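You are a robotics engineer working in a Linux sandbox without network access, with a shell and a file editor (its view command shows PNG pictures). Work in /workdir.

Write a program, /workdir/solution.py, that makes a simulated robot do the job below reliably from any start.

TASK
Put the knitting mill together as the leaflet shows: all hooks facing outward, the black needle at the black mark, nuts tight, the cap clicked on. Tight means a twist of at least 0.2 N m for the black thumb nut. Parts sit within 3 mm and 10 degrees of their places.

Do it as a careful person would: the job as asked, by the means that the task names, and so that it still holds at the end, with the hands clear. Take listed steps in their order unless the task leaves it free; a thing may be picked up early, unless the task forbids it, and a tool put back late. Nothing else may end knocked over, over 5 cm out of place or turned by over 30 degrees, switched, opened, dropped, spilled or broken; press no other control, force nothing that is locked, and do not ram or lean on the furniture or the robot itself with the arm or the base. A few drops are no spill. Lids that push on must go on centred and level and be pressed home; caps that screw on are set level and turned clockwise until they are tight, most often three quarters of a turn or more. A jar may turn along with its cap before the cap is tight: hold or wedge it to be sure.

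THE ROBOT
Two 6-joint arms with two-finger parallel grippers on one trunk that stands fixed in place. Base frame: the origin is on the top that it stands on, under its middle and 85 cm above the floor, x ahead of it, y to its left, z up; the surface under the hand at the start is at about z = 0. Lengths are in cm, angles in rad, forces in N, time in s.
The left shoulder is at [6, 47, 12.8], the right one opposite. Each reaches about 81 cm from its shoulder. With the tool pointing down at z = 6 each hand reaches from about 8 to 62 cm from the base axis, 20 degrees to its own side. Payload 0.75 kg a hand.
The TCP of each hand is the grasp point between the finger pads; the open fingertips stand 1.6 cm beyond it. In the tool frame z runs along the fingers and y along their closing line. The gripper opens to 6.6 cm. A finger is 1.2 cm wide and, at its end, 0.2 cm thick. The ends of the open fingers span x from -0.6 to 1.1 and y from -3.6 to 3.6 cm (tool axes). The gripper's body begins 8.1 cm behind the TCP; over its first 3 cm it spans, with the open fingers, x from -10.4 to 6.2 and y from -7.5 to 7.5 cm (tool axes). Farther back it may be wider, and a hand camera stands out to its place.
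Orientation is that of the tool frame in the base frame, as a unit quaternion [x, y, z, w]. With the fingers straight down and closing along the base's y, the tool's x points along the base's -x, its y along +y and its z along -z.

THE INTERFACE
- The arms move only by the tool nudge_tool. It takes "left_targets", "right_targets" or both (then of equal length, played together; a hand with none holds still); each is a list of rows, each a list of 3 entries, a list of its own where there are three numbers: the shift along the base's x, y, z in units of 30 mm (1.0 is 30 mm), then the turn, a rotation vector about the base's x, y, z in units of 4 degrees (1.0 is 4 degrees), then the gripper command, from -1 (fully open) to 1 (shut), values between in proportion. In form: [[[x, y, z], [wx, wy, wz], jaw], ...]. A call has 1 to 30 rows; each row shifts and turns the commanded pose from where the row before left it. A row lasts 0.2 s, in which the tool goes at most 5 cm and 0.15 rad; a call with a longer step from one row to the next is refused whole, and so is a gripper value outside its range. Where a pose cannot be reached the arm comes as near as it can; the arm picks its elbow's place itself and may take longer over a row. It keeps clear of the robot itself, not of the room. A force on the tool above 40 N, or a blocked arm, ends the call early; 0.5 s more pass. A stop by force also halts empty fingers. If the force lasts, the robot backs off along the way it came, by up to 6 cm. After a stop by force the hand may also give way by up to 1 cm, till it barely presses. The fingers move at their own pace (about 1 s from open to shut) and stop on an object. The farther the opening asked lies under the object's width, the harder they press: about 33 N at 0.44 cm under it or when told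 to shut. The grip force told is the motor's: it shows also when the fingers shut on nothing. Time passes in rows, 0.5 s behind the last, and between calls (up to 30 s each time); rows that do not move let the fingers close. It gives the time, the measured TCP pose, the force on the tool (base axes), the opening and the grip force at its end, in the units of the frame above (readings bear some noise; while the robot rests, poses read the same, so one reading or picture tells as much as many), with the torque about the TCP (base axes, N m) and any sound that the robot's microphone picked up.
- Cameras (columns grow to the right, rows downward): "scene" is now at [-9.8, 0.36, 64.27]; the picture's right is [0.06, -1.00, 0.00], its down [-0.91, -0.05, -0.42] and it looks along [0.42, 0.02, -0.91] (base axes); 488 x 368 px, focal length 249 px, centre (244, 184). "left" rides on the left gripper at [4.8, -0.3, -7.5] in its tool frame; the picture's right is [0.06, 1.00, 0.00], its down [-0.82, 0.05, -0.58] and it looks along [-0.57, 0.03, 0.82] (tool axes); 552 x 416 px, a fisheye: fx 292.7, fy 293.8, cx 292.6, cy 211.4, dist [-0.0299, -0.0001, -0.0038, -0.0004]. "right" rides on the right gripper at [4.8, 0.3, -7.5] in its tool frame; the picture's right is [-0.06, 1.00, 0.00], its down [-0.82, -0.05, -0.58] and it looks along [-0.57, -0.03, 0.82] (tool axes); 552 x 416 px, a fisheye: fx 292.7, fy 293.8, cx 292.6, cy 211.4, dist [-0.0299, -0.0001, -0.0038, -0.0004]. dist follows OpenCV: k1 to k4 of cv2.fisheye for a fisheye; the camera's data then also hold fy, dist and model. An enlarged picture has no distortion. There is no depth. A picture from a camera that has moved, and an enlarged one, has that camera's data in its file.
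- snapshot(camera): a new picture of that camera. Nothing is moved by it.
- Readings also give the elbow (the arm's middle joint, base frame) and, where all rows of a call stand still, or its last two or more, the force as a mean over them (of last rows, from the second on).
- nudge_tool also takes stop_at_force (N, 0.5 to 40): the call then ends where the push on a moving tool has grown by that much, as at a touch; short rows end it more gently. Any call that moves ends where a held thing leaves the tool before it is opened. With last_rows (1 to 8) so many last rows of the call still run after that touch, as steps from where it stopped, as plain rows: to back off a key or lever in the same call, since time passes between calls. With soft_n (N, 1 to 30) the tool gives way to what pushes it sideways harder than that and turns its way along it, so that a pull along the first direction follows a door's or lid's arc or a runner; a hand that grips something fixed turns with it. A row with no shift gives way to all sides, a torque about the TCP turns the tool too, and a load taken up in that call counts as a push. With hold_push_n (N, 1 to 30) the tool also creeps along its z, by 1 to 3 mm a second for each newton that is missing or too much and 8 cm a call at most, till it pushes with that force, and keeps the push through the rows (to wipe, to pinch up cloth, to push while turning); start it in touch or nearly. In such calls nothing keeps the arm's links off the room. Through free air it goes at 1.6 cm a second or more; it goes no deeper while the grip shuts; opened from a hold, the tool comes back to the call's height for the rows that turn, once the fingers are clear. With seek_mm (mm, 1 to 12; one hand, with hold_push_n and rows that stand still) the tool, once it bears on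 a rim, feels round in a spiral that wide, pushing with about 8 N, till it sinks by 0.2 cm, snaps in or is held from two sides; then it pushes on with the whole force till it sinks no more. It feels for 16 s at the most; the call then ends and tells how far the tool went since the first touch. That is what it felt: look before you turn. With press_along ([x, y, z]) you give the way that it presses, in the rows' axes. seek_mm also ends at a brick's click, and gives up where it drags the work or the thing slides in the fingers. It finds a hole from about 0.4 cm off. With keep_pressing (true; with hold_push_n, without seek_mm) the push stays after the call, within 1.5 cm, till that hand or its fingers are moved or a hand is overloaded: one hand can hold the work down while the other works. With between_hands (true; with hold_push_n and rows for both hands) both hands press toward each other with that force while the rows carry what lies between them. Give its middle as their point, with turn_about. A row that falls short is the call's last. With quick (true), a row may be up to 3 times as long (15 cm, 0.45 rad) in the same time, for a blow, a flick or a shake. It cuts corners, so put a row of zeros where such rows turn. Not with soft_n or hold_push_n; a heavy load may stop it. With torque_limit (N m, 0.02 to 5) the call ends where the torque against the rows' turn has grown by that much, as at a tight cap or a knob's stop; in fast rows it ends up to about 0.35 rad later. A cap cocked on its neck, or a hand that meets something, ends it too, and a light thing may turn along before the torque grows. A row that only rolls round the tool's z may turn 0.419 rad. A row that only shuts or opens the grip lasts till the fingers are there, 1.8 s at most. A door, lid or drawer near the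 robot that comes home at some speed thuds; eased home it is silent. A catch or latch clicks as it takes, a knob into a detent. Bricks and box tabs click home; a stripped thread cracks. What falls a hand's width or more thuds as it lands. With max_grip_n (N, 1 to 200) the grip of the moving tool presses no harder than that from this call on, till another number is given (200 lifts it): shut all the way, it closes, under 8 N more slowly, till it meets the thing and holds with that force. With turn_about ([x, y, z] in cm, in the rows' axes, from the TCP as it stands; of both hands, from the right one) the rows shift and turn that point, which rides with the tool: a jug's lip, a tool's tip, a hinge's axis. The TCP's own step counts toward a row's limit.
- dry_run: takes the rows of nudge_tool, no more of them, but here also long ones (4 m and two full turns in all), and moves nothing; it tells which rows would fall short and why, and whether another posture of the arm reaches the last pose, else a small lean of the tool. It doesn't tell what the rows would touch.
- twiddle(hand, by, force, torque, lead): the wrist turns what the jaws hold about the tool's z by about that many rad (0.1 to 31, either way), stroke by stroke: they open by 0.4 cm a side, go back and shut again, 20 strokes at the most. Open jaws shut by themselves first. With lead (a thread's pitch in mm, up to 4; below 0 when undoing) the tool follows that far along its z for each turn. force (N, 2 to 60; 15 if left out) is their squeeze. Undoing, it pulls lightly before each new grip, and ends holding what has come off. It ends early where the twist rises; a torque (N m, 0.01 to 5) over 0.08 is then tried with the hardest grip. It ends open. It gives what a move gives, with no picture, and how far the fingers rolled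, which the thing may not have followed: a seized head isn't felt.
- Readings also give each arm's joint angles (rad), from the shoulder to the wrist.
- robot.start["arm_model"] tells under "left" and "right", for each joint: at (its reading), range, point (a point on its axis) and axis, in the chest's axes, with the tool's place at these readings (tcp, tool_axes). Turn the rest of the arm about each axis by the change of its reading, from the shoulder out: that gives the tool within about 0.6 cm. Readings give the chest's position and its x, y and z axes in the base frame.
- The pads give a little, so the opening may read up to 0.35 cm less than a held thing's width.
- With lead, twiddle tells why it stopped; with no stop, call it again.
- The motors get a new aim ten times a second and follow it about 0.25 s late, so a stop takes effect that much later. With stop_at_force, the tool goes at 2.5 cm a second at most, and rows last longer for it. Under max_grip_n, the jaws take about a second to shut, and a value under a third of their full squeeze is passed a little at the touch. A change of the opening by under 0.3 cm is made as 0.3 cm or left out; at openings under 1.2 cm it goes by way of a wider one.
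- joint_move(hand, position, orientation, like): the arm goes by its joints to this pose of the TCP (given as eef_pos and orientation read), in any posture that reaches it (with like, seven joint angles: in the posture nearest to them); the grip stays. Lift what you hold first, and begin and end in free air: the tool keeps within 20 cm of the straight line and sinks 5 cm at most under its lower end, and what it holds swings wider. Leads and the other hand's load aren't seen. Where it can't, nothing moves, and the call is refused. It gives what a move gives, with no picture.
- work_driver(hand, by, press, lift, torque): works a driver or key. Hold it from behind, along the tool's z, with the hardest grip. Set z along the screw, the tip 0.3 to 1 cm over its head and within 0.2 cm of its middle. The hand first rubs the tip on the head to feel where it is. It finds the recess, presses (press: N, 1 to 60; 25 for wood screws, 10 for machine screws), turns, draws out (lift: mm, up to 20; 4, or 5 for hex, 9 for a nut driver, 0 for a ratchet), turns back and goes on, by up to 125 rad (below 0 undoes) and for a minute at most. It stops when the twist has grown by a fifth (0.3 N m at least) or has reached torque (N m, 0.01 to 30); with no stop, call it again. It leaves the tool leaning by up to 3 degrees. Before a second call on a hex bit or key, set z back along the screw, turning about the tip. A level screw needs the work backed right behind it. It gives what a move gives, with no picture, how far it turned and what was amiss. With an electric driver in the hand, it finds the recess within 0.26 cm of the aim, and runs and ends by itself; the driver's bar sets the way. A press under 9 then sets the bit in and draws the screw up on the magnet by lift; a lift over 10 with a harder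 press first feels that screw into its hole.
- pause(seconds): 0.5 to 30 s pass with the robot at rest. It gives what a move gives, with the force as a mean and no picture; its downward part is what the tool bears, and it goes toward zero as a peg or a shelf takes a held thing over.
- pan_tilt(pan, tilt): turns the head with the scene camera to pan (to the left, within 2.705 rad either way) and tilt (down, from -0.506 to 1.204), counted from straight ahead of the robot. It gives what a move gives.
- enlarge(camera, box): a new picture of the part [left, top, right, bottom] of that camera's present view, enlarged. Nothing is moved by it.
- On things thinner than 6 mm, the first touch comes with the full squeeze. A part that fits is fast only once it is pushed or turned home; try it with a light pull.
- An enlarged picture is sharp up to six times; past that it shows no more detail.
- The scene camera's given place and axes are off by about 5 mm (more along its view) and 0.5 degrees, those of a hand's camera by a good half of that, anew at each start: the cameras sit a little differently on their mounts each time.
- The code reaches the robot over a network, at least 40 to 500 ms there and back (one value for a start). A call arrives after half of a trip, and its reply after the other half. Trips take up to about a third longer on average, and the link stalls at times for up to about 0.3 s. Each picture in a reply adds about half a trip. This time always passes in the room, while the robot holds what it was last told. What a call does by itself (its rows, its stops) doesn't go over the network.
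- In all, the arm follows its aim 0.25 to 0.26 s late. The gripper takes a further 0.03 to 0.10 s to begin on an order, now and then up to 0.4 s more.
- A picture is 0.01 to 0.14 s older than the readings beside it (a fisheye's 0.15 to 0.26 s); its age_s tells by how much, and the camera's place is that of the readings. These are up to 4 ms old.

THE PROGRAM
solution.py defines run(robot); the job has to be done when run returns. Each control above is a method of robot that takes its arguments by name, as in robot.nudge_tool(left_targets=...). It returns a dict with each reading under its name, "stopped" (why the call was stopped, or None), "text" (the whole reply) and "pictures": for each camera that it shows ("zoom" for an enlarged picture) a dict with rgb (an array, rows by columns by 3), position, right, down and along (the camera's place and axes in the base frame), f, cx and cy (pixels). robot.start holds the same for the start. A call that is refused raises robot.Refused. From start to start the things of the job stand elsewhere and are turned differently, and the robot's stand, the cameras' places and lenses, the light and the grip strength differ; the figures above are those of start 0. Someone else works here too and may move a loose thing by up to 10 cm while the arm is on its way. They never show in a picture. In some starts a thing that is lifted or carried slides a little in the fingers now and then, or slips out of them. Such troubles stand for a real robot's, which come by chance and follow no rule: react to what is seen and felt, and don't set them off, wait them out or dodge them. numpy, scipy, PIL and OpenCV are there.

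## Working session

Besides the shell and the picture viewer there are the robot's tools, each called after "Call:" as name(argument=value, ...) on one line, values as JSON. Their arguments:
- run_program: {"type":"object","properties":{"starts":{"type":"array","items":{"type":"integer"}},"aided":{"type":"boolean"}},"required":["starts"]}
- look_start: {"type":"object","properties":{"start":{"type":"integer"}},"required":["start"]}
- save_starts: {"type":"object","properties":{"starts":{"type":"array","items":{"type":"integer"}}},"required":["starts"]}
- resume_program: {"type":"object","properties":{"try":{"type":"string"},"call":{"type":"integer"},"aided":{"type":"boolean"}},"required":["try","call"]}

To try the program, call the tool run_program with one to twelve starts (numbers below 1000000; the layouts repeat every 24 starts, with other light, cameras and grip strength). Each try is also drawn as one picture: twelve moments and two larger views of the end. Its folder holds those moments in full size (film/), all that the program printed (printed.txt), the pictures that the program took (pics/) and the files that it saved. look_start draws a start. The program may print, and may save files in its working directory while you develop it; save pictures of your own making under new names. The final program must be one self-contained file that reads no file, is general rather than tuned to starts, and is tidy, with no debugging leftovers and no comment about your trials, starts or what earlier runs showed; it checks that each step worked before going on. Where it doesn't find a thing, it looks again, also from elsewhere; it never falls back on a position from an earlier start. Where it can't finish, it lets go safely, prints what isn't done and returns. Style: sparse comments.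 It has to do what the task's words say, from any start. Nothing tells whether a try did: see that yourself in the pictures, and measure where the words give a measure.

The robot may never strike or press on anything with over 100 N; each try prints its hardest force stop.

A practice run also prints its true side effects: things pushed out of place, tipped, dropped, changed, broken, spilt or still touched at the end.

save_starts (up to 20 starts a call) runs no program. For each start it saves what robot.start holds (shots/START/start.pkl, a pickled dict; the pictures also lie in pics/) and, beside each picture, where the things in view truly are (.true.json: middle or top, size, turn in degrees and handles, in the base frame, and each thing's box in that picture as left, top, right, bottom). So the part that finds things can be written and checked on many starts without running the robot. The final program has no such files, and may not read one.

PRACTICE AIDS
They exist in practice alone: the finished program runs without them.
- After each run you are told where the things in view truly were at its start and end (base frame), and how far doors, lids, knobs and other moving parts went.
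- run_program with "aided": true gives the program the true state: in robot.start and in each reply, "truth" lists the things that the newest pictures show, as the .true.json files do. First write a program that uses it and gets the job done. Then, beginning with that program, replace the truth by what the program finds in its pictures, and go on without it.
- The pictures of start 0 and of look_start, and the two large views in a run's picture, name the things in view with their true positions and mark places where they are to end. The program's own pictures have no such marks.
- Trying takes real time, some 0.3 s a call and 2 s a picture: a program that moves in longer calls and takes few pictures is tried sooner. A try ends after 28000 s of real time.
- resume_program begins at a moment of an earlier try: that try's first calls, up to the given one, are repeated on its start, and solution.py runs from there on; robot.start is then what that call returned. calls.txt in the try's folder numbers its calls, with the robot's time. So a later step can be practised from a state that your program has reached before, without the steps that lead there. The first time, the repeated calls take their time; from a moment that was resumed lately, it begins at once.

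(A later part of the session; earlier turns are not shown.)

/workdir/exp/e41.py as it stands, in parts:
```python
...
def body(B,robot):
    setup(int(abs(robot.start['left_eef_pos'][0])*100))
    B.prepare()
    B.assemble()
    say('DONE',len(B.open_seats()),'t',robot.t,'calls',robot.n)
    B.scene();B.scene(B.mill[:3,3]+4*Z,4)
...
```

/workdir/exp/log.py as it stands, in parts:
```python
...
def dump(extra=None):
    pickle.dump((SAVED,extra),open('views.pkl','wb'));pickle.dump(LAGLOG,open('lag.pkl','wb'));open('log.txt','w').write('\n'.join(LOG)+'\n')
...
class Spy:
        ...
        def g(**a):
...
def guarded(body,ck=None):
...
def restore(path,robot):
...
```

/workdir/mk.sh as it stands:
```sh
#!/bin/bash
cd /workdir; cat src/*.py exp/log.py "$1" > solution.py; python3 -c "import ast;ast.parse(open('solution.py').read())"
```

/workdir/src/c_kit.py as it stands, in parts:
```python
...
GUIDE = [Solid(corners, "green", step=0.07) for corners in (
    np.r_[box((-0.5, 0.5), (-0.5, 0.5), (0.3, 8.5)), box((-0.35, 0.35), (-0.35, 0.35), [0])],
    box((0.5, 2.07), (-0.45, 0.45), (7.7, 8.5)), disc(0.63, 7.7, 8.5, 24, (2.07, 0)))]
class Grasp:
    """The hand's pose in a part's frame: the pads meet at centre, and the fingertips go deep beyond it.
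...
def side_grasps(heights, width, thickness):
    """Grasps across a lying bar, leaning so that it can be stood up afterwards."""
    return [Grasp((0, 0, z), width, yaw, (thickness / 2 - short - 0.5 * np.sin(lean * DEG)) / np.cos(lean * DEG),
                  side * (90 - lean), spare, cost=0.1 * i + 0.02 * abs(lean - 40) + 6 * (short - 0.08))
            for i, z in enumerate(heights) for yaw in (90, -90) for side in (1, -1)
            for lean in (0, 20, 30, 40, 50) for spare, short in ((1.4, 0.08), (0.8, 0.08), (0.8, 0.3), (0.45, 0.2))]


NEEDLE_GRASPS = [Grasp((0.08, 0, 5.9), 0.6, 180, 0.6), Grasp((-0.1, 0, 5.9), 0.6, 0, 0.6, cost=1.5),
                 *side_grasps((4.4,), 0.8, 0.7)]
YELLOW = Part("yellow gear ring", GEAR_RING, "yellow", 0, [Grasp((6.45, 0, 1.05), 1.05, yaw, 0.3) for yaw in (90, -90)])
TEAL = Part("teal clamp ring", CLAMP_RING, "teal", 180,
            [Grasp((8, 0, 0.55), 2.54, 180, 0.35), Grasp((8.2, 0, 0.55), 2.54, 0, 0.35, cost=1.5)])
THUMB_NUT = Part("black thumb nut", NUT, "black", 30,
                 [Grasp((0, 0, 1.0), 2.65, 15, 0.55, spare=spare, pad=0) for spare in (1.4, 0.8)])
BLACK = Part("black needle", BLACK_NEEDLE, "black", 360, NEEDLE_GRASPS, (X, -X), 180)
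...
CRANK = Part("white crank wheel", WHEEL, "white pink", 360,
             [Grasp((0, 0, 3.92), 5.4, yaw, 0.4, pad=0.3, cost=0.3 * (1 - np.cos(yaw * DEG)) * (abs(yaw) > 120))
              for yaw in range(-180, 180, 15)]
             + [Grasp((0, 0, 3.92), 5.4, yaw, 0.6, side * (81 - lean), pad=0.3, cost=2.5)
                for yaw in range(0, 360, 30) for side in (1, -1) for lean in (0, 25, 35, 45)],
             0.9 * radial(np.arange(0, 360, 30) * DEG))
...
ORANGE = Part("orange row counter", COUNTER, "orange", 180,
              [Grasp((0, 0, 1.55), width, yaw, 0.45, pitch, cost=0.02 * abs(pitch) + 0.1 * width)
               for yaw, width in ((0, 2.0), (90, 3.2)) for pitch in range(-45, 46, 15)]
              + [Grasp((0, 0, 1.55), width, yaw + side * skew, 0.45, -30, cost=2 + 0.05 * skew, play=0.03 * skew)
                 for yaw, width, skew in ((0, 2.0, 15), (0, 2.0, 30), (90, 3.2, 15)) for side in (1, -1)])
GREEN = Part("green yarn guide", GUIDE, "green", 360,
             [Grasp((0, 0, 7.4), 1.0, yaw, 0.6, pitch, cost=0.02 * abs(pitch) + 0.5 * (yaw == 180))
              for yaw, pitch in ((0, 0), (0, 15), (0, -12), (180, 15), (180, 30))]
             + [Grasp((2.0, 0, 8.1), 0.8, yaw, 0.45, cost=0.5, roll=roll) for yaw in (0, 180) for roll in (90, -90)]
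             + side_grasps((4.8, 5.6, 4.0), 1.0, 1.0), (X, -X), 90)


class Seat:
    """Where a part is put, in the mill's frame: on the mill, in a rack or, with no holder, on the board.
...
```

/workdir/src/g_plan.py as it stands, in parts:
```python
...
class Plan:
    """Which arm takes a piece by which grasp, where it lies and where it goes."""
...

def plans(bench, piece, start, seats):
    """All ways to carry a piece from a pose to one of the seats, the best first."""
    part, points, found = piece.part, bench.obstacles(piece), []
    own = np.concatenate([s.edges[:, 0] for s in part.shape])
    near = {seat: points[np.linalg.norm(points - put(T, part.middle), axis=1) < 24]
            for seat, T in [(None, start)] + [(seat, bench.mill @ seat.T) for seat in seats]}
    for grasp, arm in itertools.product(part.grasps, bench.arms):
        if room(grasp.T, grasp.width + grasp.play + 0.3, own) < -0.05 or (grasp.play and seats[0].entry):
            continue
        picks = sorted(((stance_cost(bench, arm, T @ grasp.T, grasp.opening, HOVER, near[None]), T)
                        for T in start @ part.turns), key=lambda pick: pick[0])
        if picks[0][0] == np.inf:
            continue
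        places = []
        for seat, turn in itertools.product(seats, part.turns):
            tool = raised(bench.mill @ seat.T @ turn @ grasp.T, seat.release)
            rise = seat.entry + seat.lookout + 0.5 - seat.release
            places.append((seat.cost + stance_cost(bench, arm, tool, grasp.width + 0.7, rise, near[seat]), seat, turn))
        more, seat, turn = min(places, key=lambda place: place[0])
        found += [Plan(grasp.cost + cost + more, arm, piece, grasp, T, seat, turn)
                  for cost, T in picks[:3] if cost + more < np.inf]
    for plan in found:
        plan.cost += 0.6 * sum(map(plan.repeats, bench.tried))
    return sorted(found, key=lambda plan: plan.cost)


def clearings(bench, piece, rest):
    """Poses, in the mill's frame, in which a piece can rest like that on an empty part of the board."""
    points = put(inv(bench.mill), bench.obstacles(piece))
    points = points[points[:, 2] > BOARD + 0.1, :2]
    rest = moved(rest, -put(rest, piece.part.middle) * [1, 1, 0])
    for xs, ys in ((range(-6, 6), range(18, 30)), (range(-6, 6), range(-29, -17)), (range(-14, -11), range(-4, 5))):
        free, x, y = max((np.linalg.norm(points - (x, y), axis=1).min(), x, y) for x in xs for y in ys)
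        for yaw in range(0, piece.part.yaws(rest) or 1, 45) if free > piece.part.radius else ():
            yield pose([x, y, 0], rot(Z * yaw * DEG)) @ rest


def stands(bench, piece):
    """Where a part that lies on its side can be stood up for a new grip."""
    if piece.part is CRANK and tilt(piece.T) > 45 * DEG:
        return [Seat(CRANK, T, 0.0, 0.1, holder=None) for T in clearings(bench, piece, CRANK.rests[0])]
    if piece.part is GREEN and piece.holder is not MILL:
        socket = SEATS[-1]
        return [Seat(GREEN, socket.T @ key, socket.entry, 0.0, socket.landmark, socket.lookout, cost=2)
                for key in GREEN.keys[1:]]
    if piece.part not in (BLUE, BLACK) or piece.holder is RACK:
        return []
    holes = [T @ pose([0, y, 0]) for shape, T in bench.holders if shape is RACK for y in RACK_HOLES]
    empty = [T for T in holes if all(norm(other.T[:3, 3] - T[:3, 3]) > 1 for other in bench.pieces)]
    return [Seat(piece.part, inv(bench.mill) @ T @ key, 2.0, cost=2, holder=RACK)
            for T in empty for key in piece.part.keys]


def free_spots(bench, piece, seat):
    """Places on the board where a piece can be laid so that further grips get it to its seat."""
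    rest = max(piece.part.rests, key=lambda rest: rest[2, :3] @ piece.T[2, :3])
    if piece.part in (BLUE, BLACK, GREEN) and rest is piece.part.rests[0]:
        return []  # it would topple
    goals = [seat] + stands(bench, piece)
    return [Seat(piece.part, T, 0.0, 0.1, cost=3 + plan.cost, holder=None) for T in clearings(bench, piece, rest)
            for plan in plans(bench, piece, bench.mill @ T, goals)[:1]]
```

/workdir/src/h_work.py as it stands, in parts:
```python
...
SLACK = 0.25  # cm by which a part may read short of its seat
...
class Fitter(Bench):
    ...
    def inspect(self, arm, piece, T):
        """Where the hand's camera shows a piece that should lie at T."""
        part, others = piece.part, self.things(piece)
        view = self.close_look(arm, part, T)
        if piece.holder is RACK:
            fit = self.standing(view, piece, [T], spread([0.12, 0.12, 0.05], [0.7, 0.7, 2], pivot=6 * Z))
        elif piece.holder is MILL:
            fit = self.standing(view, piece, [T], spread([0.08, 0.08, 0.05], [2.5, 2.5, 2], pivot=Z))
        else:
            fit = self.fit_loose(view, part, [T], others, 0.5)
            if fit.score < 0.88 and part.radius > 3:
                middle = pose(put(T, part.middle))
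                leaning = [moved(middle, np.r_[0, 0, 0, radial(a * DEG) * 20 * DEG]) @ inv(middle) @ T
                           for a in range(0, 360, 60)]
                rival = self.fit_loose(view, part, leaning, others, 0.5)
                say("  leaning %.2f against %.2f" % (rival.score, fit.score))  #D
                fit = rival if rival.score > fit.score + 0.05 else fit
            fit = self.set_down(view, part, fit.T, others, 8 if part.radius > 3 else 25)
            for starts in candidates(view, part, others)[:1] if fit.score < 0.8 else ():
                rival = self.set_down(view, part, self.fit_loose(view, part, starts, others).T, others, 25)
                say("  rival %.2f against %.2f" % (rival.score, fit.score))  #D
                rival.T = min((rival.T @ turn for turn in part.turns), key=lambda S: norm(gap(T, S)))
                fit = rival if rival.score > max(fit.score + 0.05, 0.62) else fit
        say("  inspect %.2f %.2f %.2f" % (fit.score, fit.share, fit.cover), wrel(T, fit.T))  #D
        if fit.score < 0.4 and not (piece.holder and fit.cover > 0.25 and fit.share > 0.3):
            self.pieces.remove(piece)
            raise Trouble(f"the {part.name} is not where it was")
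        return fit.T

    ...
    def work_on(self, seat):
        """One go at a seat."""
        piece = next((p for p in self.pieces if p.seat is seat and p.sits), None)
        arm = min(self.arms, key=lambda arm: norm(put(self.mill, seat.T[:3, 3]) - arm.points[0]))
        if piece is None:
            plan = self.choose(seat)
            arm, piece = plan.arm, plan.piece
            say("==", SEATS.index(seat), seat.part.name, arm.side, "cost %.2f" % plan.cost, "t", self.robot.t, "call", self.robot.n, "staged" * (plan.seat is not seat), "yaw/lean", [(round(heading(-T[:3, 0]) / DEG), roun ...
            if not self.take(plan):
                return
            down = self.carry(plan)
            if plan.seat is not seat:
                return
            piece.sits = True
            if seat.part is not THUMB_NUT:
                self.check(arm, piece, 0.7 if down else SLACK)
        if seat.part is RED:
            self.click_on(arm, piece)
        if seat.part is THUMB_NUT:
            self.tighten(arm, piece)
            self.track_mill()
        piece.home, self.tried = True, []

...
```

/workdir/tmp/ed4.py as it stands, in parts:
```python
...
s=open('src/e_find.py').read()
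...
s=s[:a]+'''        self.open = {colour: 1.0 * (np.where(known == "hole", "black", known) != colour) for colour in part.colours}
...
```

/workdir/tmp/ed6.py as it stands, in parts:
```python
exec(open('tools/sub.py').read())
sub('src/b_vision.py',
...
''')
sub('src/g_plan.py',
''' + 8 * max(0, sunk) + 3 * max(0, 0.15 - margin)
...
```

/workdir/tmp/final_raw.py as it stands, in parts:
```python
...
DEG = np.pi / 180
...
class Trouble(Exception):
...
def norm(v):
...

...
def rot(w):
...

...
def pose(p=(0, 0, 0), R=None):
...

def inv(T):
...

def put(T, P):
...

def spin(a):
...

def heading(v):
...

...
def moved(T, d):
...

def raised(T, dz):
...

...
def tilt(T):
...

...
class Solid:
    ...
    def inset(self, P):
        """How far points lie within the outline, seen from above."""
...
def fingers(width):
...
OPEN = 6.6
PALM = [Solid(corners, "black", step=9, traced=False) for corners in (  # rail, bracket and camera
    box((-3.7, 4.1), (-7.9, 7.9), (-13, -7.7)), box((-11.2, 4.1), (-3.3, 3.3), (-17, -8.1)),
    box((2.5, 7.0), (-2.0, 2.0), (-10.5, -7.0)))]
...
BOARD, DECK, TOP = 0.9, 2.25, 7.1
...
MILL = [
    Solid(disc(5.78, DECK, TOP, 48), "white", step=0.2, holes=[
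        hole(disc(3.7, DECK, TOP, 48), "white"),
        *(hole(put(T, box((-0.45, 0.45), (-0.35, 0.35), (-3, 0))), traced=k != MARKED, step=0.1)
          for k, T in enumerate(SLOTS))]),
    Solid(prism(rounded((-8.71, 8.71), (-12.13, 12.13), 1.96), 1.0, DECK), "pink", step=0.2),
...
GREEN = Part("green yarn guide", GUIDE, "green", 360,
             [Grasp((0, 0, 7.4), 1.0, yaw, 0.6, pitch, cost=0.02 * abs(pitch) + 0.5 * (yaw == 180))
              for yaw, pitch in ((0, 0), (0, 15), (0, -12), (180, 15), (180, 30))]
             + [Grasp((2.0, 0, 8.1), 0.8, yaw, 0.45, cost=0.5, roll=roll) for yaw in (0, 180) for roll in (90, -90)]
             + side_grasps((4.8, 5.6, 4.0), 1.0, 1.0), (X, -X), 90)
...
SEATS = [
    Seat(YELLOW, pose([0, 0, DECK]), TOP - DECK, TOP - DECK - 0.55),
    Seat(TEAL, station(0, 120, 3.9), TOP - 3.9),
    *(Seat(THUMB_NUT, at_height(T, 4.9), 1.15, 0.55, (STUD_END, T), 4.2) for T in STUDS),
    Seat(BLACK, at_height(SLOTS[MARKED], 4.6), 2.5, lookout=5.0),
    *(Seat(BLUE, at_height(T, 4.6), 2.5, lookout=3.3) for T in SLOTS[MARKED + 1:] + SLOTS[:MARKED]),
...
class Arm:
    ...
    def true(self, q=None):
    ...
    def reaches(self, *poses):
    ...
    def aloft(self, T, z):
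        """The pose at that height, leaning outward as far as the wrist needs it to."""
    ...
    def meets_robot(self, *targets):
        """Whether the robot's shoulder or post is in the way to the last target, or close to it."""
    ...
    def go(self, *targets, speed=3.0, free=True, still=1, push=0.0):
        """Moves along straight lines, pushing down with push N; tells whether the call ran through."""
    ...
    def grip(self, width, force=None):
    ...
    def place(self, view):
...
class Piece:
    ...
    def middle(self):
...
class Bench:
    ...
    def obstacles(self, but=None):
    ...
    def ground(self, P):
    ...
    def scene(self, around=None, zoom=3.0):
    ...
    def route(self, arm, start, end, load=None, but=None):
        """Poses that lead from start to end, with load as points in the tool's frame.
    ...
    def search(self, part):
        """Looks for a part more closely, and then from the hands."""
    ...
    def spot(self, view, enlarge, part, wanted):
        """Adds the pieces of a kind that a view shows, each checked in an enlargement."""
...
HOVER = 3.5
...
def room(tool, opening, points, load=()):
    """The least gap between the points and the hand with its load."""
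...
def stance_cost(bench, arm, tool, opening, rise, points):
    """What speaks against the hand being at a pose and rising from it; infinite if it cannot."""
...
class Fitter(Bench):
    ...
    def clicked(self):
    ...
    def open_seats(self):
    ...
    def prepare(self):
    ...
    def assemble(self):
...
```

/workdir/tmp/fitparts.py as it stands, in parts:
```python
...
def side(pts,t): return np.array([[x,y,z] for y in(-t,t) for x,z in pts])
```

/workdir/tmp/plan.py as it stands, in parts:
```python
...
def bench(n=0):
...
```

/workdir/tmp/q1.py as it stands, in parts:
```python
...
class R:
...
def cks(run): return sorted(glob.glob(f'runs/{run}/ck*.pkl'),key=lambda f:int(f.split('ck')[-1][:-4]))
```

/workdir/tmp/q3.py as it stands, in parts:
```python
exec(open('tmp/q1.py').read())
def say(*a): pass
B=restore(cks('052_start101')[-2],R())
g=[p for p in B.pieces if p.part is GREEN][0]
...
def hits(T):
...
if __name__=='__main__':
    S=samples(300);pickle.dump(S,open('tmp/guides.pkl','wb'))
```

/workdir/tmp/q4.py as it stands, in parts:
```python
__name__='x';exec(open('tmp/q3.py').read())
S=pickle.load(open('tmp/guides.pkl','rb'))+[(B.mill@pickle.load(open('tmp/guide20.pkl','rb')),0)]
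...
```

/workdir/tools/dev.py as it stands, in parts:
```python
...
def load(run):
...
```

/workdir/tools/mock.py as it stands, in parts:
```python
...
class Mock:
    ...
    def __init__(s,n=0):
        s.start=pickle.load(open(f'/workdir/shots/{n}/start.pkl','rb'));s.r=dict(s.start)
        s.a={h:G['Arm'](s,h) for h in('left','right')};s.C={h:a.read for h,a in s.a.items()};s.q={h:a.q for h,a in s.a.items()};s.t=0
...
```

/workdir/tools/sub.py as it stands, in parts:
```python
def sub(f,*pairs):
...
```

```bash
cd /workdir && cat > tmp/q5.py <<'P'
__name__='x';exec(open('tmp/q3.py').read())
rng=np.random.default_rng(1);out=[]
while len(out)<200:
    yaw,roll=rng.uniform(0,360),rng.choice([-90,90])
    if rng.random()<.6: yaw=rng.choice([0,180])+rng.normal()*18
    T=pose([0,0,BOARD+0.64],rot(Z*yaw*DEG)@rot(Y*90*DEG)@rot(Z*roll*DEG))
    T=moved(T,np.array([rng.uniform(15,34),24,0])-put(T,GREEN.middle)*[1,1,0]);way=-Y
    k=rng.random()
    if k<.15: T=moved(T,np.array([rng.uniform(17,22),rng.uniform(16,30),0])-put(T,GREEN.middle)*[1,1,0]);way=-X
    elif k<.3: T=pose([0,0,0.64],rot(Z*(yaw+90)*DEG)@rot(Y*90*DEG)@rot(Z*roll*DEG));T=moved(T,np.array([43,rng.uniform(-10,25),0])-put(T,GREEN.middle)*[1,1,0]);way=-X
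    if hits(T): continue
    for i in range(70):
        if hits(moved(T,0.2*way)): break
        T=moved(T,0.2*way)
    else: continue
    out.append((moved(T,-way*abs(rng.normal())*0.6),0))
pickle.dump(out,open('tmp/guides.pkl','wb'))
P
python3 tmp/q5.py; time python3 tmp/q4.py | tail -50
```

```text
249 241
6.4 [26.  19.1  1.5] [34.4 17.6  1.5] 0 (array([2. , 0. , 8.1]), 2.2, 0.0)
10.9 [20.2 21.2  1.5] [22.9 13.1  1.5] 0 (array([0. , 0. , 5.6]), 1.45, 0.0)
4.1 [21.5 17.5  1.5] [14.8 12.3  1.5] 0 (array([0., 0., 4.]), 1.45, 0.0)
4.2 [34.8 20.5  1.5] [27.1 16.9  1.5] 0 (array([2. , 0. , 8.1]), 2.2, 0.0)
inf [23.9 15.1  1.5] [15.7 13.   1.4] 0 None
[(2, 8), (4, 5), (6, 3), (9, 2), (99, 1)] 201
real	0m34.289s
user	0m34.317s
sys	0m0.084s
```

```bash
cd /workdir && cat > tmp/q6.py <<'P'
__name__='x';exec(open('tmp/q3.py').read())
T=B.mill@pickle.load(open('tmp/guide20.pkl','rb'))
own=np.concatenate([s.edges[:,0] for s in GUIDE])
sets={'head':[Grasp((2.0,0,8.1),0.8,yaw,0.45,pitch,spare,cost=0.5,roll=roll) for yaw in (0,180) for roll in (90,-90) for pitch in (-40,-30,-15,15,30,40) for spare in (1.4,.8)],
 'ends':side_grasps((1.2,2.6,6.6),1.0,1.0),
 'rolled':[Grasp((0,0,z),1.0,yaw,0.3,0,1.0,play=.3,roll=side*(90+r)) for z in (1.5,3,4.5) for yaw in (0,) for side in (1,-1) for r in (-20,20)]}
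for k,G in sets.items():
    out=[]
    for gr in G:
        if room(gr.T,gr.width+gr.play+0.3,own)<-0.05: continue
        tool=T@gr.T
        for arm in B.arms:
            c=stance_cost(B,arm,tool,gr.opening,HOVER,pts)
            if c<np.inf: out.append((round(c,1),arm.side,gr.centre[2],round(gr.opening,2),'lean %.0f'%(180-tilt(tool)/DEG),'yaw %.0f'%(heading(-tool[:3,0])/DEG),'room %.2f'%room(tool,gr.opening,pts),'grcost %.1f'%gr.cost))
    print(k);[print('  ',o) for o in sorted(out)[:8]]
P
python3 tmp/q6.py; grep -n -B1 -A1 "stop\|force" runs/053_start46/calls.txt | head; sed -n '/^def side_grasps/,/^class Seat/p' src/c_kit.py | head -3
```

```text
head
   (np.float64(0.0), 'left', np.float64(8.1), 1.6, 'lean 13', 'yaw -76', 'room 0.67', 'grcost 0.8')
   (np.float64(0.1), 'left', np.float64(8.1), 2.2, 'lean 13', 'yaw -76', 'room 0.46', 'grcost 0.5')
   (np.float64(1.0), 'right', np.float64(8.1), 1.6, 'lean 18', 'yaw 104', 'room 0.74', 'grcost 0.8')
   (np.float64(1.0), 'right', np.float64(8.1), 2.2, 'lean 18', 'yaw 104', 'room 0.74', 'grcost 0.5')
ends
   (np.float64(1.3), 'left', np.float64(1.2), 1.45, 'lean 3', 'yaw 14', 'room 0.25', 'grcost 2.0')
   (np.float64(1.3), 'left', np.float64(1.2), 1.8, 'lean 3', 'yaw 14', 'room 0.25', 'grcost 1.1')
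   (np.float64(1.3), 'left', np.float64(1.2), 1.8, 'lean 3', 'yaw 14', 'room 0.25', 'grcost 2.4')
   (np.float64(1.3), 'left', np.float64(2.6), 1.45, 'lean 3', 'yaw 14', 'room 0.25', 'grcost 2.1')
   (np.float64(1.4), 'left', np.float64(1.2), 1.45, 'lean 3', 'yaw -166', 'room 0.25', 'grcost 2.0')
   (np.float64(1.4), 'left', np.float64(1.2), 1.8, 'lean 3', 'yaw -166', 'room 0.25', 'grcost 1.1')
   (np.float64(1.4), 'left', np.float64(1.2), 1.8, 'lean 3', 'yaw -166', 'room 0.25', 'grcost 2.4')
   (np.float64(1.9), 'left', np.float64(1.2), 2.4, 'lean 3', 'yaw 14', 'room 0.18', 'grcost 0.8')
rolled
def side_grasps(heights, width, thickness):
    """Grasps across a lying bar, leaning so that it can be stood up afterwards."""
    return [Grasp((0, 0, z), width, yaw, (thickness / 2 - short - 0.5 * np.sin(lean * DEG)) / np.cos(lean * DEG),
```

```bash
cd /workdir && cp -r src tmp/src_053 && python3 - <<'P'
exec(open('tools/sub.py').read())
sub('src/c_kit.py', '''              [Grasp((0, 0, 1.55), width, yaw, 0.45, pitch, cost=0.02 * abs(pitch) + 0.1 * width)
               for yaw, width in ((0, 2.0), (90, 3.2)) for pitch in range(-45, 46, 15)]
              + [Grasp((0, 0, 1.55), width, yaw + side * skew, 0.45, -30, cost=2 + 0.05 * skew, play=0.03 * skew)
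                 for yaw, width, skew in ((0, 2.0, 15), (0, 2.0, 30), (90, 3.2, 15)) for side in (1, -1)])
''', '''              [*box_grasps((0, 0, 1.55), 2.0, 0), *box_grasps((0, -0.35, 1.1), 2.2, 90),
               *box_grasps((0, 0.35, 1.1), 2.2, -90), *box_grasps((0, 0, 0.65), 2.0, 180),
               *(Grasp((0, 0, 1.3), width, yaw, 0.1, side * pitch, cost=1.5)
                 for yaw, width in ((0, 2.0), (90, 3.2)) for side in (1, -1)
                 for pitch in (35, 40, 50, 55, 75, 90, 105, 125, 130, 140, 145))], (X, -X, Y, -Y, 2 * X))
''')
sub('src/c_kit.py', '''            for lean in (0, 20, 30, 40, 50) for spare, short in ((1.4, 0.08), (0.8, 0.08), (0.8, 0.3), (0.45, 0.2))]
''', '''            for lean in (0, 20, 30, 40, 50) for spare, short in ((1.4, 0.08), (0.8, 0.08), (0.8, 0.3), (0.45, 0.2))]


def box_grasps(centre, across, roll):
    """Grasps on the counter from the side of one of its long faces; the skewed ones are for cramped places."""
    return ([Grasp(centre, width, yaw, 0.45, pitch, cost=0.02 * abs(pitch) + 0.1 * width, roll=roll)
             for yaw, width in ((0, across), (90, 3.2)) for pitch in range(-45, 46, 15)]
            + [Grasp(centre, width, yaw + side * skew, 0.45, -30, cost=2 + 0.05 * skew, play=0.03 * skew, roll=roll)
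               for yaw, width, skew in ((0, across, 15), (0, across, 30), (90, 3.2, 15)) for side in (1, -1)])
''')
sub('src/c_kit.py', '''             + [Grasp((2.0, 0, 8.1), 0.8, yaw, 0.45, cost=0.5, roll=roll) for yaw in (0, 180) for roll in (90, -90)]
             + side_grasps((4.8, 5.6, 4.0), 1.0, 1.0), (X, -X), 90)
''', '''             + [Grasp((2.0, 0, 8.1), 0.8, yaw, 0.45 - 0.005 * abs(pitch), pitch, spare, cost=0.5 + 0.02 * abs(pitch),
                      roll=roll)
                for yaw in (0, 180) for roll in (90, -90) for pitch in range(-30, 31, 15) for spare in (1.4, 0.8)]
             + side_grasps((4.8, 5.6, 4.0, 1.4), 1.0, 1.0), (X, -X), 90)
''')
sub('src/g_plan.py', '''def stands(bench, piece):
    """Where a part that lies on its side can be stood up for a new grip."""
    if piece.part is CRANK and tilt(piece.T) > 45 * DEG:
        return [Seat(CRANK, T, 0.0, 0.1, holder=None) for T in clearings(bench, piece, CRANK.rests[0])]
''', '''def straight(piece, seat):
    """The seat, if the piece may go there at once; a tipped counter is stood up first, to show its window."""
    return [] if piece.part is ORANGE and tilt(piece.T) > 45 * DEG else [seat]


def stands(bench, piece):
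    """Where a part that lies on its side can be stood up for a new grip; one on its head is turned half way."""
    if piece.part in (CRANK, ORANGE) and tilt(piece.T) > 45 * DEG:
        rest = piece.part.rests[1 if tilt(piece.T) > 135 * DEG else 0]
        return [Seat(piece.part, T, 0.0, 0.1, holder=None) for T in clearings(bench, piece, rest)]
''')
sub('src/g_plan.py', '''    goals = [seat] + stands(bench, piece)
''','''    goals = straight(piece, seat) + stands(bench, piece)
''')
P
sed -n 1,45p src/h_work.py; sed -n 178,200p src/h_work.py
```

```text
# ---------------------------------------------------------------- the work

TWISTS = 0.29, 0.27, 0.25, 0.21  # N m beyond the wrist's own friction that count as tight, grip by grip
THREAD = 12 * np.pi  # rad from the thread's start down to the lug
SLACK = 0.25  # cm by which a part may read short of its seat
NUDGES = [(0, 0), (0, 0), *(0.13 * radial(a * DEG)[:2] for a in (0, 180, 90, 270))]


class Fitter(Bench):

    def __init__(self, robot):
        super().__init__(robot)
        self.plan, self.gripped, self.held = None, None, None

    def choose(self, seat):
        """The plan for a seat: straight there if possible, else by way of a stand or a free spot."""
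        def loose():
            free = sorted((p for p in self.pieces if p.part is seat.part and p.seat is None), key=lambda p: p.middle[1])
            return [p for p in self.pieces if p.seat is seat] or free

        if not loose() and not self.search(seat.part):
            raise Trouble(f"no {seat.part.name} is to be seen")
        found = []
        for places, limit in ((lambda p: [seat], 2.5), (lambda p: stands(self, p), 6),
                              (lambda p: free_spots(self, p, seat), np.inf)):
            for piece in loose():
                seats = places(piece)
                found += plans(self, piece, piece.T, seats) if seats else []
                found.sort(key=lambda plan: plan.cost)
                while found and found[0].cost < limit:
                    plan = found.pop(0)
                    tool = plan.start @ plan.grasp.T
                    plan.arm.jaw = plan.grasp.opening
                    if tool[0, 3] > 16 or not plan.arm.meets_robot(*self.route(plan.arm, plan.arm.true(), tool)):
                        self.tried.append(plan)
                        return plan
                    say("  meets robot")  #D
        raise Trouble(f"no grip is found for the {seat.part.name}")

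    def close_look(self, arm, part, T, also=()):
        return arm.look(np.concatenate([put(T, part.corners), *also]), 3.5)

    def standing(self, view, piece, starts, prior):
        """Fits a piece in its hole, turned if it clearly is; on the mill a needle's hook is too faint to tell."""
        part, others = piece.part, self.things(piece)
    def insert(self, plan):
        """Brings the held piece into its seat; gives its pose there and whether it was felt to get down."""
        arm, seat, part = plan.arm, plan.seat, plan.piece.part
        end = self.mill @ seat.T @ plan.turn
        over = raised(end, seat.entry + seat.lookout) @ inv(self.held)
        self.travel(arm, over, put(self.held, part.corners), plan.piece)
        for nudge in NUDGES:
            end = moved(self.aim(plan), nudge)
            if part is THUMB_NUT and (tilt(plan.piece.T) > 5 * DEG or norm(self.held[:2, 3]) > 0.3):
                raise Trouble("the nut sits askew in the fingers")
            points = put(self.held, [-7 * X, 7 * X] if part is TEAL else [0 * X])
            arm.sink(raised(end, seat.entry + 0.3) @ inv(self.held), 0.5, 0.06, points)
            above = self.lower(arm, end, seat.entry - 0.25, seat.release)
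            if above < seat.release + SLACK:
                return end, True
            if above < seat.entry - 0.4:
                return end, self.wiggle(arm, end, above, seat.release)
            keep(arm.look(put(end, disc(1, seat.entry, seat.entry, 8)), 3), "stuck", arm, T0=arm.true() @ self.held, mill=end @ inv(seat.T @ plan.turn))  #D
            arm.go(raised(end, seat.entry + seat.lookout + 0.4) @ inv(self.held), speed=0.8, free=False, still=3)
        raise Trouble(f"the {part.name} does not go in")

    def let_go(self, arm):
        tool = arm.true()
```

```bash
cd /workdir && python3 - <<'P'
exec(open('tools/sub.py').read())
sub('src/h_work.py', '''    def choose(self, seat):
        """The plan for a seat: straight there if possible, else by way of a stand or a free spot."""
        def loose():
            free = sorted((p for p in self.pieces if p.part is seat.part and p.seat is None), key=lambda p: p.middle[1])
            return [p for p in self.pieces if p.seat is seat] or free

        if not loose() and not self.search(seat.part):
''', '''    def clear_base(self, seat):
        """A plan that takes the guide out of the way, if it lies on the base before its turn."""
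        for piece in self.pieces:
            if piece.part is GREEN and seat.part is not GREEN and piece.holder is None:
                if MILL[1].inset(put(inv(self.mill) @ piece.T, GREEN.corners)).max() > 0.5:
                    seats = free_spots(self, piece, SEATS[-1])
                    for plan in plans(self, piece, piece.T, seats) if seats else ():
                        if self.adopt(plan):
                            return plan
        return None

    def adopt(self, plan):
        """Takes up a plan, unless the robot's own body is in its way."""
        arm, tool = plan.arm, plan.start @ plan.grasp.T
        arm.jaw = plan.grasp.opening
        if tool[0, 3] < 16 and arm.meets_robot(*self.route(arm, arm.true(), tool)):
            say("  meets robot")  #D
            return False
        self.tried.append(plan)
        return True

    def choose(self, seat):
        """The plan for a seat: straight there if possible, else by way of a stand or a free spot."""
        def loose():
            free = sorted((p for p in self.pieces if p.part is seat.part and p.seat is None), key=lambda p: p.middle[1])
            return [p for p in self.pieces if p.seat is seat] or free

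        if not loose() and not self.search(seat.part):
''')
sub('src/h_work.py', '''        for places, limit in ((lambda p: [seat], 2.5), (lambda p: stands(self, p), 6),
''','''        for places, limit in ((lambda p: straight(p, seat), 2.5), (lambda p: stands(self, p), 6),
''')
sub('src/h_work.py', '''                seats = places(piece)
                found += plans(self, piece, piece.T, seats) if seats else []
''','''                found += plans(self, piece, piece.T, places(piece))
''')
sub('src/h_work.py', '''                    seats = free_spots(self, piece, SEATS[-1])
                    for plan in plans(self, piece, piece.T, seats) if seats else ():
                        if self.adopt(plan):
                            return plan
''','''                    found = plans(self, piece, piece.T, free_spots(self, piece, SEATS[-1]))
                    return next(filter(self.adopt, found), None)
''')
sub('src/h_work.py', '''                    tool = plan.start @ plan.grasp.T
                    plan.arm.jaw = plan.grasp.opening
                    if tool[0, 3] > 16 or not plan.arm.meets_robot(*self.route(plan.arm, plan.arm.true(), tool)):
                        self.tried.append(plan)
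                        return plan
                    say("  meets robot")  #D
''','''                    if self.adopt(plan):
                        return plan
''')
sub('src/h_work.py', "plan = self.choose(seat)\n", "plan = self.clear_base(seat) or self.choose(seat)\n")
sub('src/h_work.py', "if above < seat.release + SLACK:\n                return end, True", "if above < seat.release + SLACK or seat.holder is None:\n                return end, True")
sub('src/h_work.py', "[:1] if fit.score < 0.8 else ():", "[:1] if fit.score < 0.8 or part is ORANGE else ():")
sub('src/g_plan.py', '''    part, points, found = piece.part, bench.obstacles(piece), []
''','''    if not seats:
        return []
    part, points, found = piece.part, bench.obstacles(piece), []
''')
P
cat > tmp/q7.py <<'P'
exec(open('tmp/q1.py').read())
def say(*a): pass
def chain(B,seat,n=5):
    out=[];t0=time.time();B.tried=[]
    for i in range(n):
        try: p=B.clear_base(seat) or B.choose(seat)
        except Trouble as e: out.append('FAIL');break
        T0,T1=p.start@p.grasp.T,B.mill@p.seat.T@p.turn@p.grasp.T
        out.append('%s %s:%.1f w%.1f'%(p.piece.part.name[:3],p.arm.side[0],p.cost,p.grasp.width)+str([(round(heading(-T[:3,0])/DEG),round(180-tilt(T)/DEG)) for T in (T0,T1)])+'@%s'%(p.seat.T[:2,3].round())*(p.seat is not seat))
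        pc=p.piece;pc.T=B.mill@p.seat.T@p.turn;pc.holder=p.seat.holder
        if p.seat is seat: break
    print(' | '.join(out),'%.0fs'%(time.time()-t0),flush=True)
C=cks('052_start101')
B=restore(C[-2],R());g=[p for p in B.pieces if p.part is GREEN][0];g.T=B.mill@pickle.load(open('tmp/guide20.pkl','rb'));chain(B,SEATS[-1])
for k,(x,y,yaw) in itertools.product((1,3,5),((5.7,34.2,96),(2,20,30))):
    B=restore(C[-3],R());o=[p for p in B.pieces if p.part is ORANGE][0];assert o.seat is None
    T=spin(yaw*DEG)@raised(ORANGE.rests[k],-BOARD);o.T=moved(T,([x,y,0]-put(T,ORANGE.middle))*[1,1,0]);print(k,x,y,end=' ');chain(B,SEATS[-2])
P
python3 tmp/q7.py
```

```text
gre l:6.3 w0.8[(-76, 13), (88, 15)]@[-3. 30.] | gre l:2.0 w1.0[(178, 50), (123, 40)] 142sTraceback (most recent call last):
  File "/workdir/tmp/q7.py", line 16, in <module>
    B=restore(C[-3],R());o=[p for p in B.pieces if p.part is ORANGE][0];assert o.seat is None
                                                                               ^^^^^^^^^^^^^^
AssertionError
```

```bash
cd /workdir && python3 - <<'P'
s=open('src/g_plan.py').read()
a=s.index('def plans(');b=s.index('def clearings(')
s=s[:a]+'''def planner(bench, piece, seats):
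    """A function that gives all ways to carry the piece from a pose to one of the seats, the best first."""
    part, points = piece.part, bench.obstacles(piece)
    own = np.concatenate([s.edges[:, 0] for s in part.shape])
    grasps = [grasp for grasp in part.grasps if seats and not (grasp.play and seats[0].entry)
              and room(grasp.T, grasp.width + grasp.play + 0.3, own) >= -0.05]

    def around(T):
        return points[np.linalg.norm(points - put(T, part.middle), axis=1) < 24]

    near = {seat: around(bench.mill @ seat.T) for seat in seats}

    @functools.cache
    def best_place(grasp, arm):
        places = []
        for seat, turn in itertools.product(seats, part.turns):
            tool = raised(bench.mill @ seat.T @ turn @ grasp.T, seat.release)
            rise = seat.entry + seat.lookout + 0.5 - seat.release
            places.append((seat.cost + stance_cost(bench, arm, tool, grasp.width + 0.7, rise, near[seat]), seat, turn))
        return min(places, key=lambda place: place[0])

    def plans(start):
        found, beside = [], around(start)
        for grasp, arm in itertools.product(grasps, bench.arms):
            picks = sorted(((stance_cost(bench, arm, T @ grasp.T, grasp.opening, HOVER, beside), T)
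                            for T in start @ part.turns), key=lambda pick: pick[0])
            if picks[0][0] < np.inf:
                more, seat, turn = best_place(grasp, arm)
                found += [Plan(grasp.cost + cost + more, arm, piece, grasp, T, seat, turn)
                          for cost, T in picks[:3] if cost + more < np.inf]
        for plan in found:
            plan.cost += 0.6 * sum(map(plan.repeats, bench.tried))
        return sorted(found, key=lambda plan: plan.cost)

    return plans


'''+s[b:]
s=s.replace('''    goals = straight(piece, seat) + stands(bench, piece)
''','''    onward = planner(bench, piece, straight(piece, seat) + stands(bench, piece))
''').replace("for plan in plans(bench, piece, bench.mill @ T, goals)[:1]]","for plan in onward(bench.mill @ T)[:1]]")
open('src/g_plan.py','w').write(s)
exec(open('tools/sub.py').read())
sub('src/h_work.py',"found += plans(self, piece, piece.T, places(piece))","found += planner(self, piece, places(piece))(piece.T)")
sub('src/h_work.py',"found = plans(self, piece, piece.T, free_spots(self, piece, SEATS[-1]))","found = planner(self, piece, free_spots(self, piece, SEATS[-1]))(piece.T)")
P
grep -n "plans(" src/*.py; sed -i 's/^C=cks.*/C=cks("052_start101");print(C[-5:])/; s/B=restore(C\[-3\],R())/B=restore([c for c in C if int(c.split("ck")[-1][:-4])<=627][-1],R())/' tmp/q7.py; python3 tmp/q7.py
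```

```text
src/g_plan.py:71:    def plans(start):
['runs/052_start101/ck648.pkl', 'runs/052_start101/ck667.pkl', 'runs/052_start101/ck687.pkl', 'runs/052_start101/ck710.pkl', 'runs/052_start101/ck731.pkl']
gre l:6.3 w0.8[(-76, 13), (88, 15)]@[-3. 30.] | gre l:2.0 w1.0[(178, 50), (123, 40)] 87s
1 5.7 34.2 ora l:4.8 w3.2[(6, 35), (178, 55)]@[ 1. 29.] | ora l:0.4 w2.0[(-92, 0), (-92, 0)] 3s
1 2 20 ora l:2.4 w3.2[(-60, 35), (178, 55)]@[ 1. 29.] | ora l:0.4 w2.0[(-92, 0), (-92, 0)] 3s
3 5.7 34.2 ora l:7.0 w2.0[(-84, 0), (-137, 0)]@[ 0. 28.] | ora l:2.2 w2.0[(-137, 50), (-47, 40)]@[ 1. 29.] | ora l:0.3 w2.0[(-47, 0), (-92, 0)] 16s
3 2 20 ora l:3.4 w2.0[(30, 35), (178, 55)]@[ 1. 29.] | ora l:0.4 w2.0[(-2, 0), (-92, 0)] 2s
5 5.7 34.2 ora l:2.4 w3.2[(6, 50), (-2, 40)]@[ 2. 29.] | ora l:2.4 w3.2[(-2, 50), (-47, 40)]@[ 1. 29.] | ora l:0.5 w2.0[(43, 0), (-92, 0)] 4s
5 2 20 ora l:2.7 w3.2[(-60, 50), (-2, 40)]@[ 2. 29.] | ora l:2.4 w3.2[(-2, 50), (-47, 40)]@[ 1. 29.] | ora l:0.5 w2.0[(43, 0), (-92, 0)] 4s
```

```bash
cd /workdir && python3 - <<'P'
import pickle
for n in (20,22): print(pickle.load(open(f'shots/{n}/start.pkl','rb'))['left_eef_pos'])
K=[pickle.load(open(f'shots/{n}/start.pkl','rb'))['left_eef_pos'] for n in (20,22)]
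open('exp/e42.py','w').write('FULL=%r\n'%[list(map(float,k)) for k in K]+'''WANT=[];DROPS={};RNG=[None]
TRAVEL=Fitter.travel;OPENS=Fitter.open_seats
def dropping(self,arm,end,load=None,but=None):
    if load is not None and self.plan is not None and DROPS.get(self.plan.piece.part.name):
        part=self.plan.piece.part;rng=RNG[0];xy,tip=DROPS[part.name].pop(0)
        pts=self.obstacles(self.plan.piece);body=np.concatenate([s.corners for s in fingers(arm.width+.6)+PALM])
        for i in range(400):
            R=self.plan.piece.T[:3,:3] if part is GREEN else np.eye(3)
            P=pose(R=rot(Z*rng.uniform(0,6.3))@rot(tip*DEG*(X if rng.random()<.8 else Y))@R)
            P=moved(P,np.r_[xy,0]-put(P,part.middle)*[1,1,0]);P=raised(P,(3.2 if part is GREEN else 1.2)-put(P,part.corners)[:,2].min())
            T=P@inv(self.held)
            for up in np.arange(0,8,.3):
                Q=put(raised(T,up),body)
                if (Q[:,2]-self.ground(Q)).min()>.5 and room(raised(T,up),arm.width+.6,pts)>.4: break
            T=raised(T,up)
            if up<1+i/40 and arm.reaches(T,raised(T,4)) and arm.aloft(T,22) is not None: break
        TRAVEL(self,arm,raised(T,3),load,but);arm.go(T,speed=1.0,free=False,still=2);say('== DROP',part.name,xy,tip,up,put(arm.true()@self.held,part.middle))
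        arm.grip(min(OPEN,arm.width+1.0));arm.go(raised(T,3),speed=1.0,free=False);arm.grip(0)
        if part is GREEN: WANT[:]=SEATS[-2:]
        raise Trouble('dropped')
    return TRAVEL(self,arm,end,load,but)
Fitter.travel=dropping
Fitter.open_seats=lambda self:[s for s in OPENS(self) if s in WANT]
def body(B,robot):
    B.prepare()
    if min(norm(np.subtract(robot.start['left_eef_pos'],f)) for f in FULL)<.05: WANT[:]=SEATS
    else:
        rng=RNG[0]=np.random.default_rng(int(abs(robot.start['left_eef_pos'][0])*100));WANT[:]=SEATS[-1:]
        C=put(B.board[1],B.board[0][0].corners);near,far=C[:,0].min()+.6,C[:,0].max()-.6
        DROPS[GREEN.name]=[(put(B.mill,[rng.uniform(-2,4),rng.uniform(9.5,11.5),0])[:2],0)]
        DROPS[ORANGE.name]=[[((near-rng.uniform(0,.6),rng.uniform(15,28)),0),((3,rng.uniform(16,28)),60),((20,20),60),((near-1.5,rng.uniform(15,28)),50),((far+rng.uniform(0,.6),-20),0),((3,rng.uniform(16,28)),60)][rng.integers(6)]]
    B.assemble()
    say('DONE',len(B.open_seats()),B.clicked(),'t',robot.t,'calls',robot.n)
    B.scene();B.scene(B.mill[:3,3]+4*Z,4)
run=guarded(body)
''')
P
./mk.sh exp/e42.py
```

```text
[35.02, 37.02, 28.59]
[39.29, 45.57, 28.28]
```

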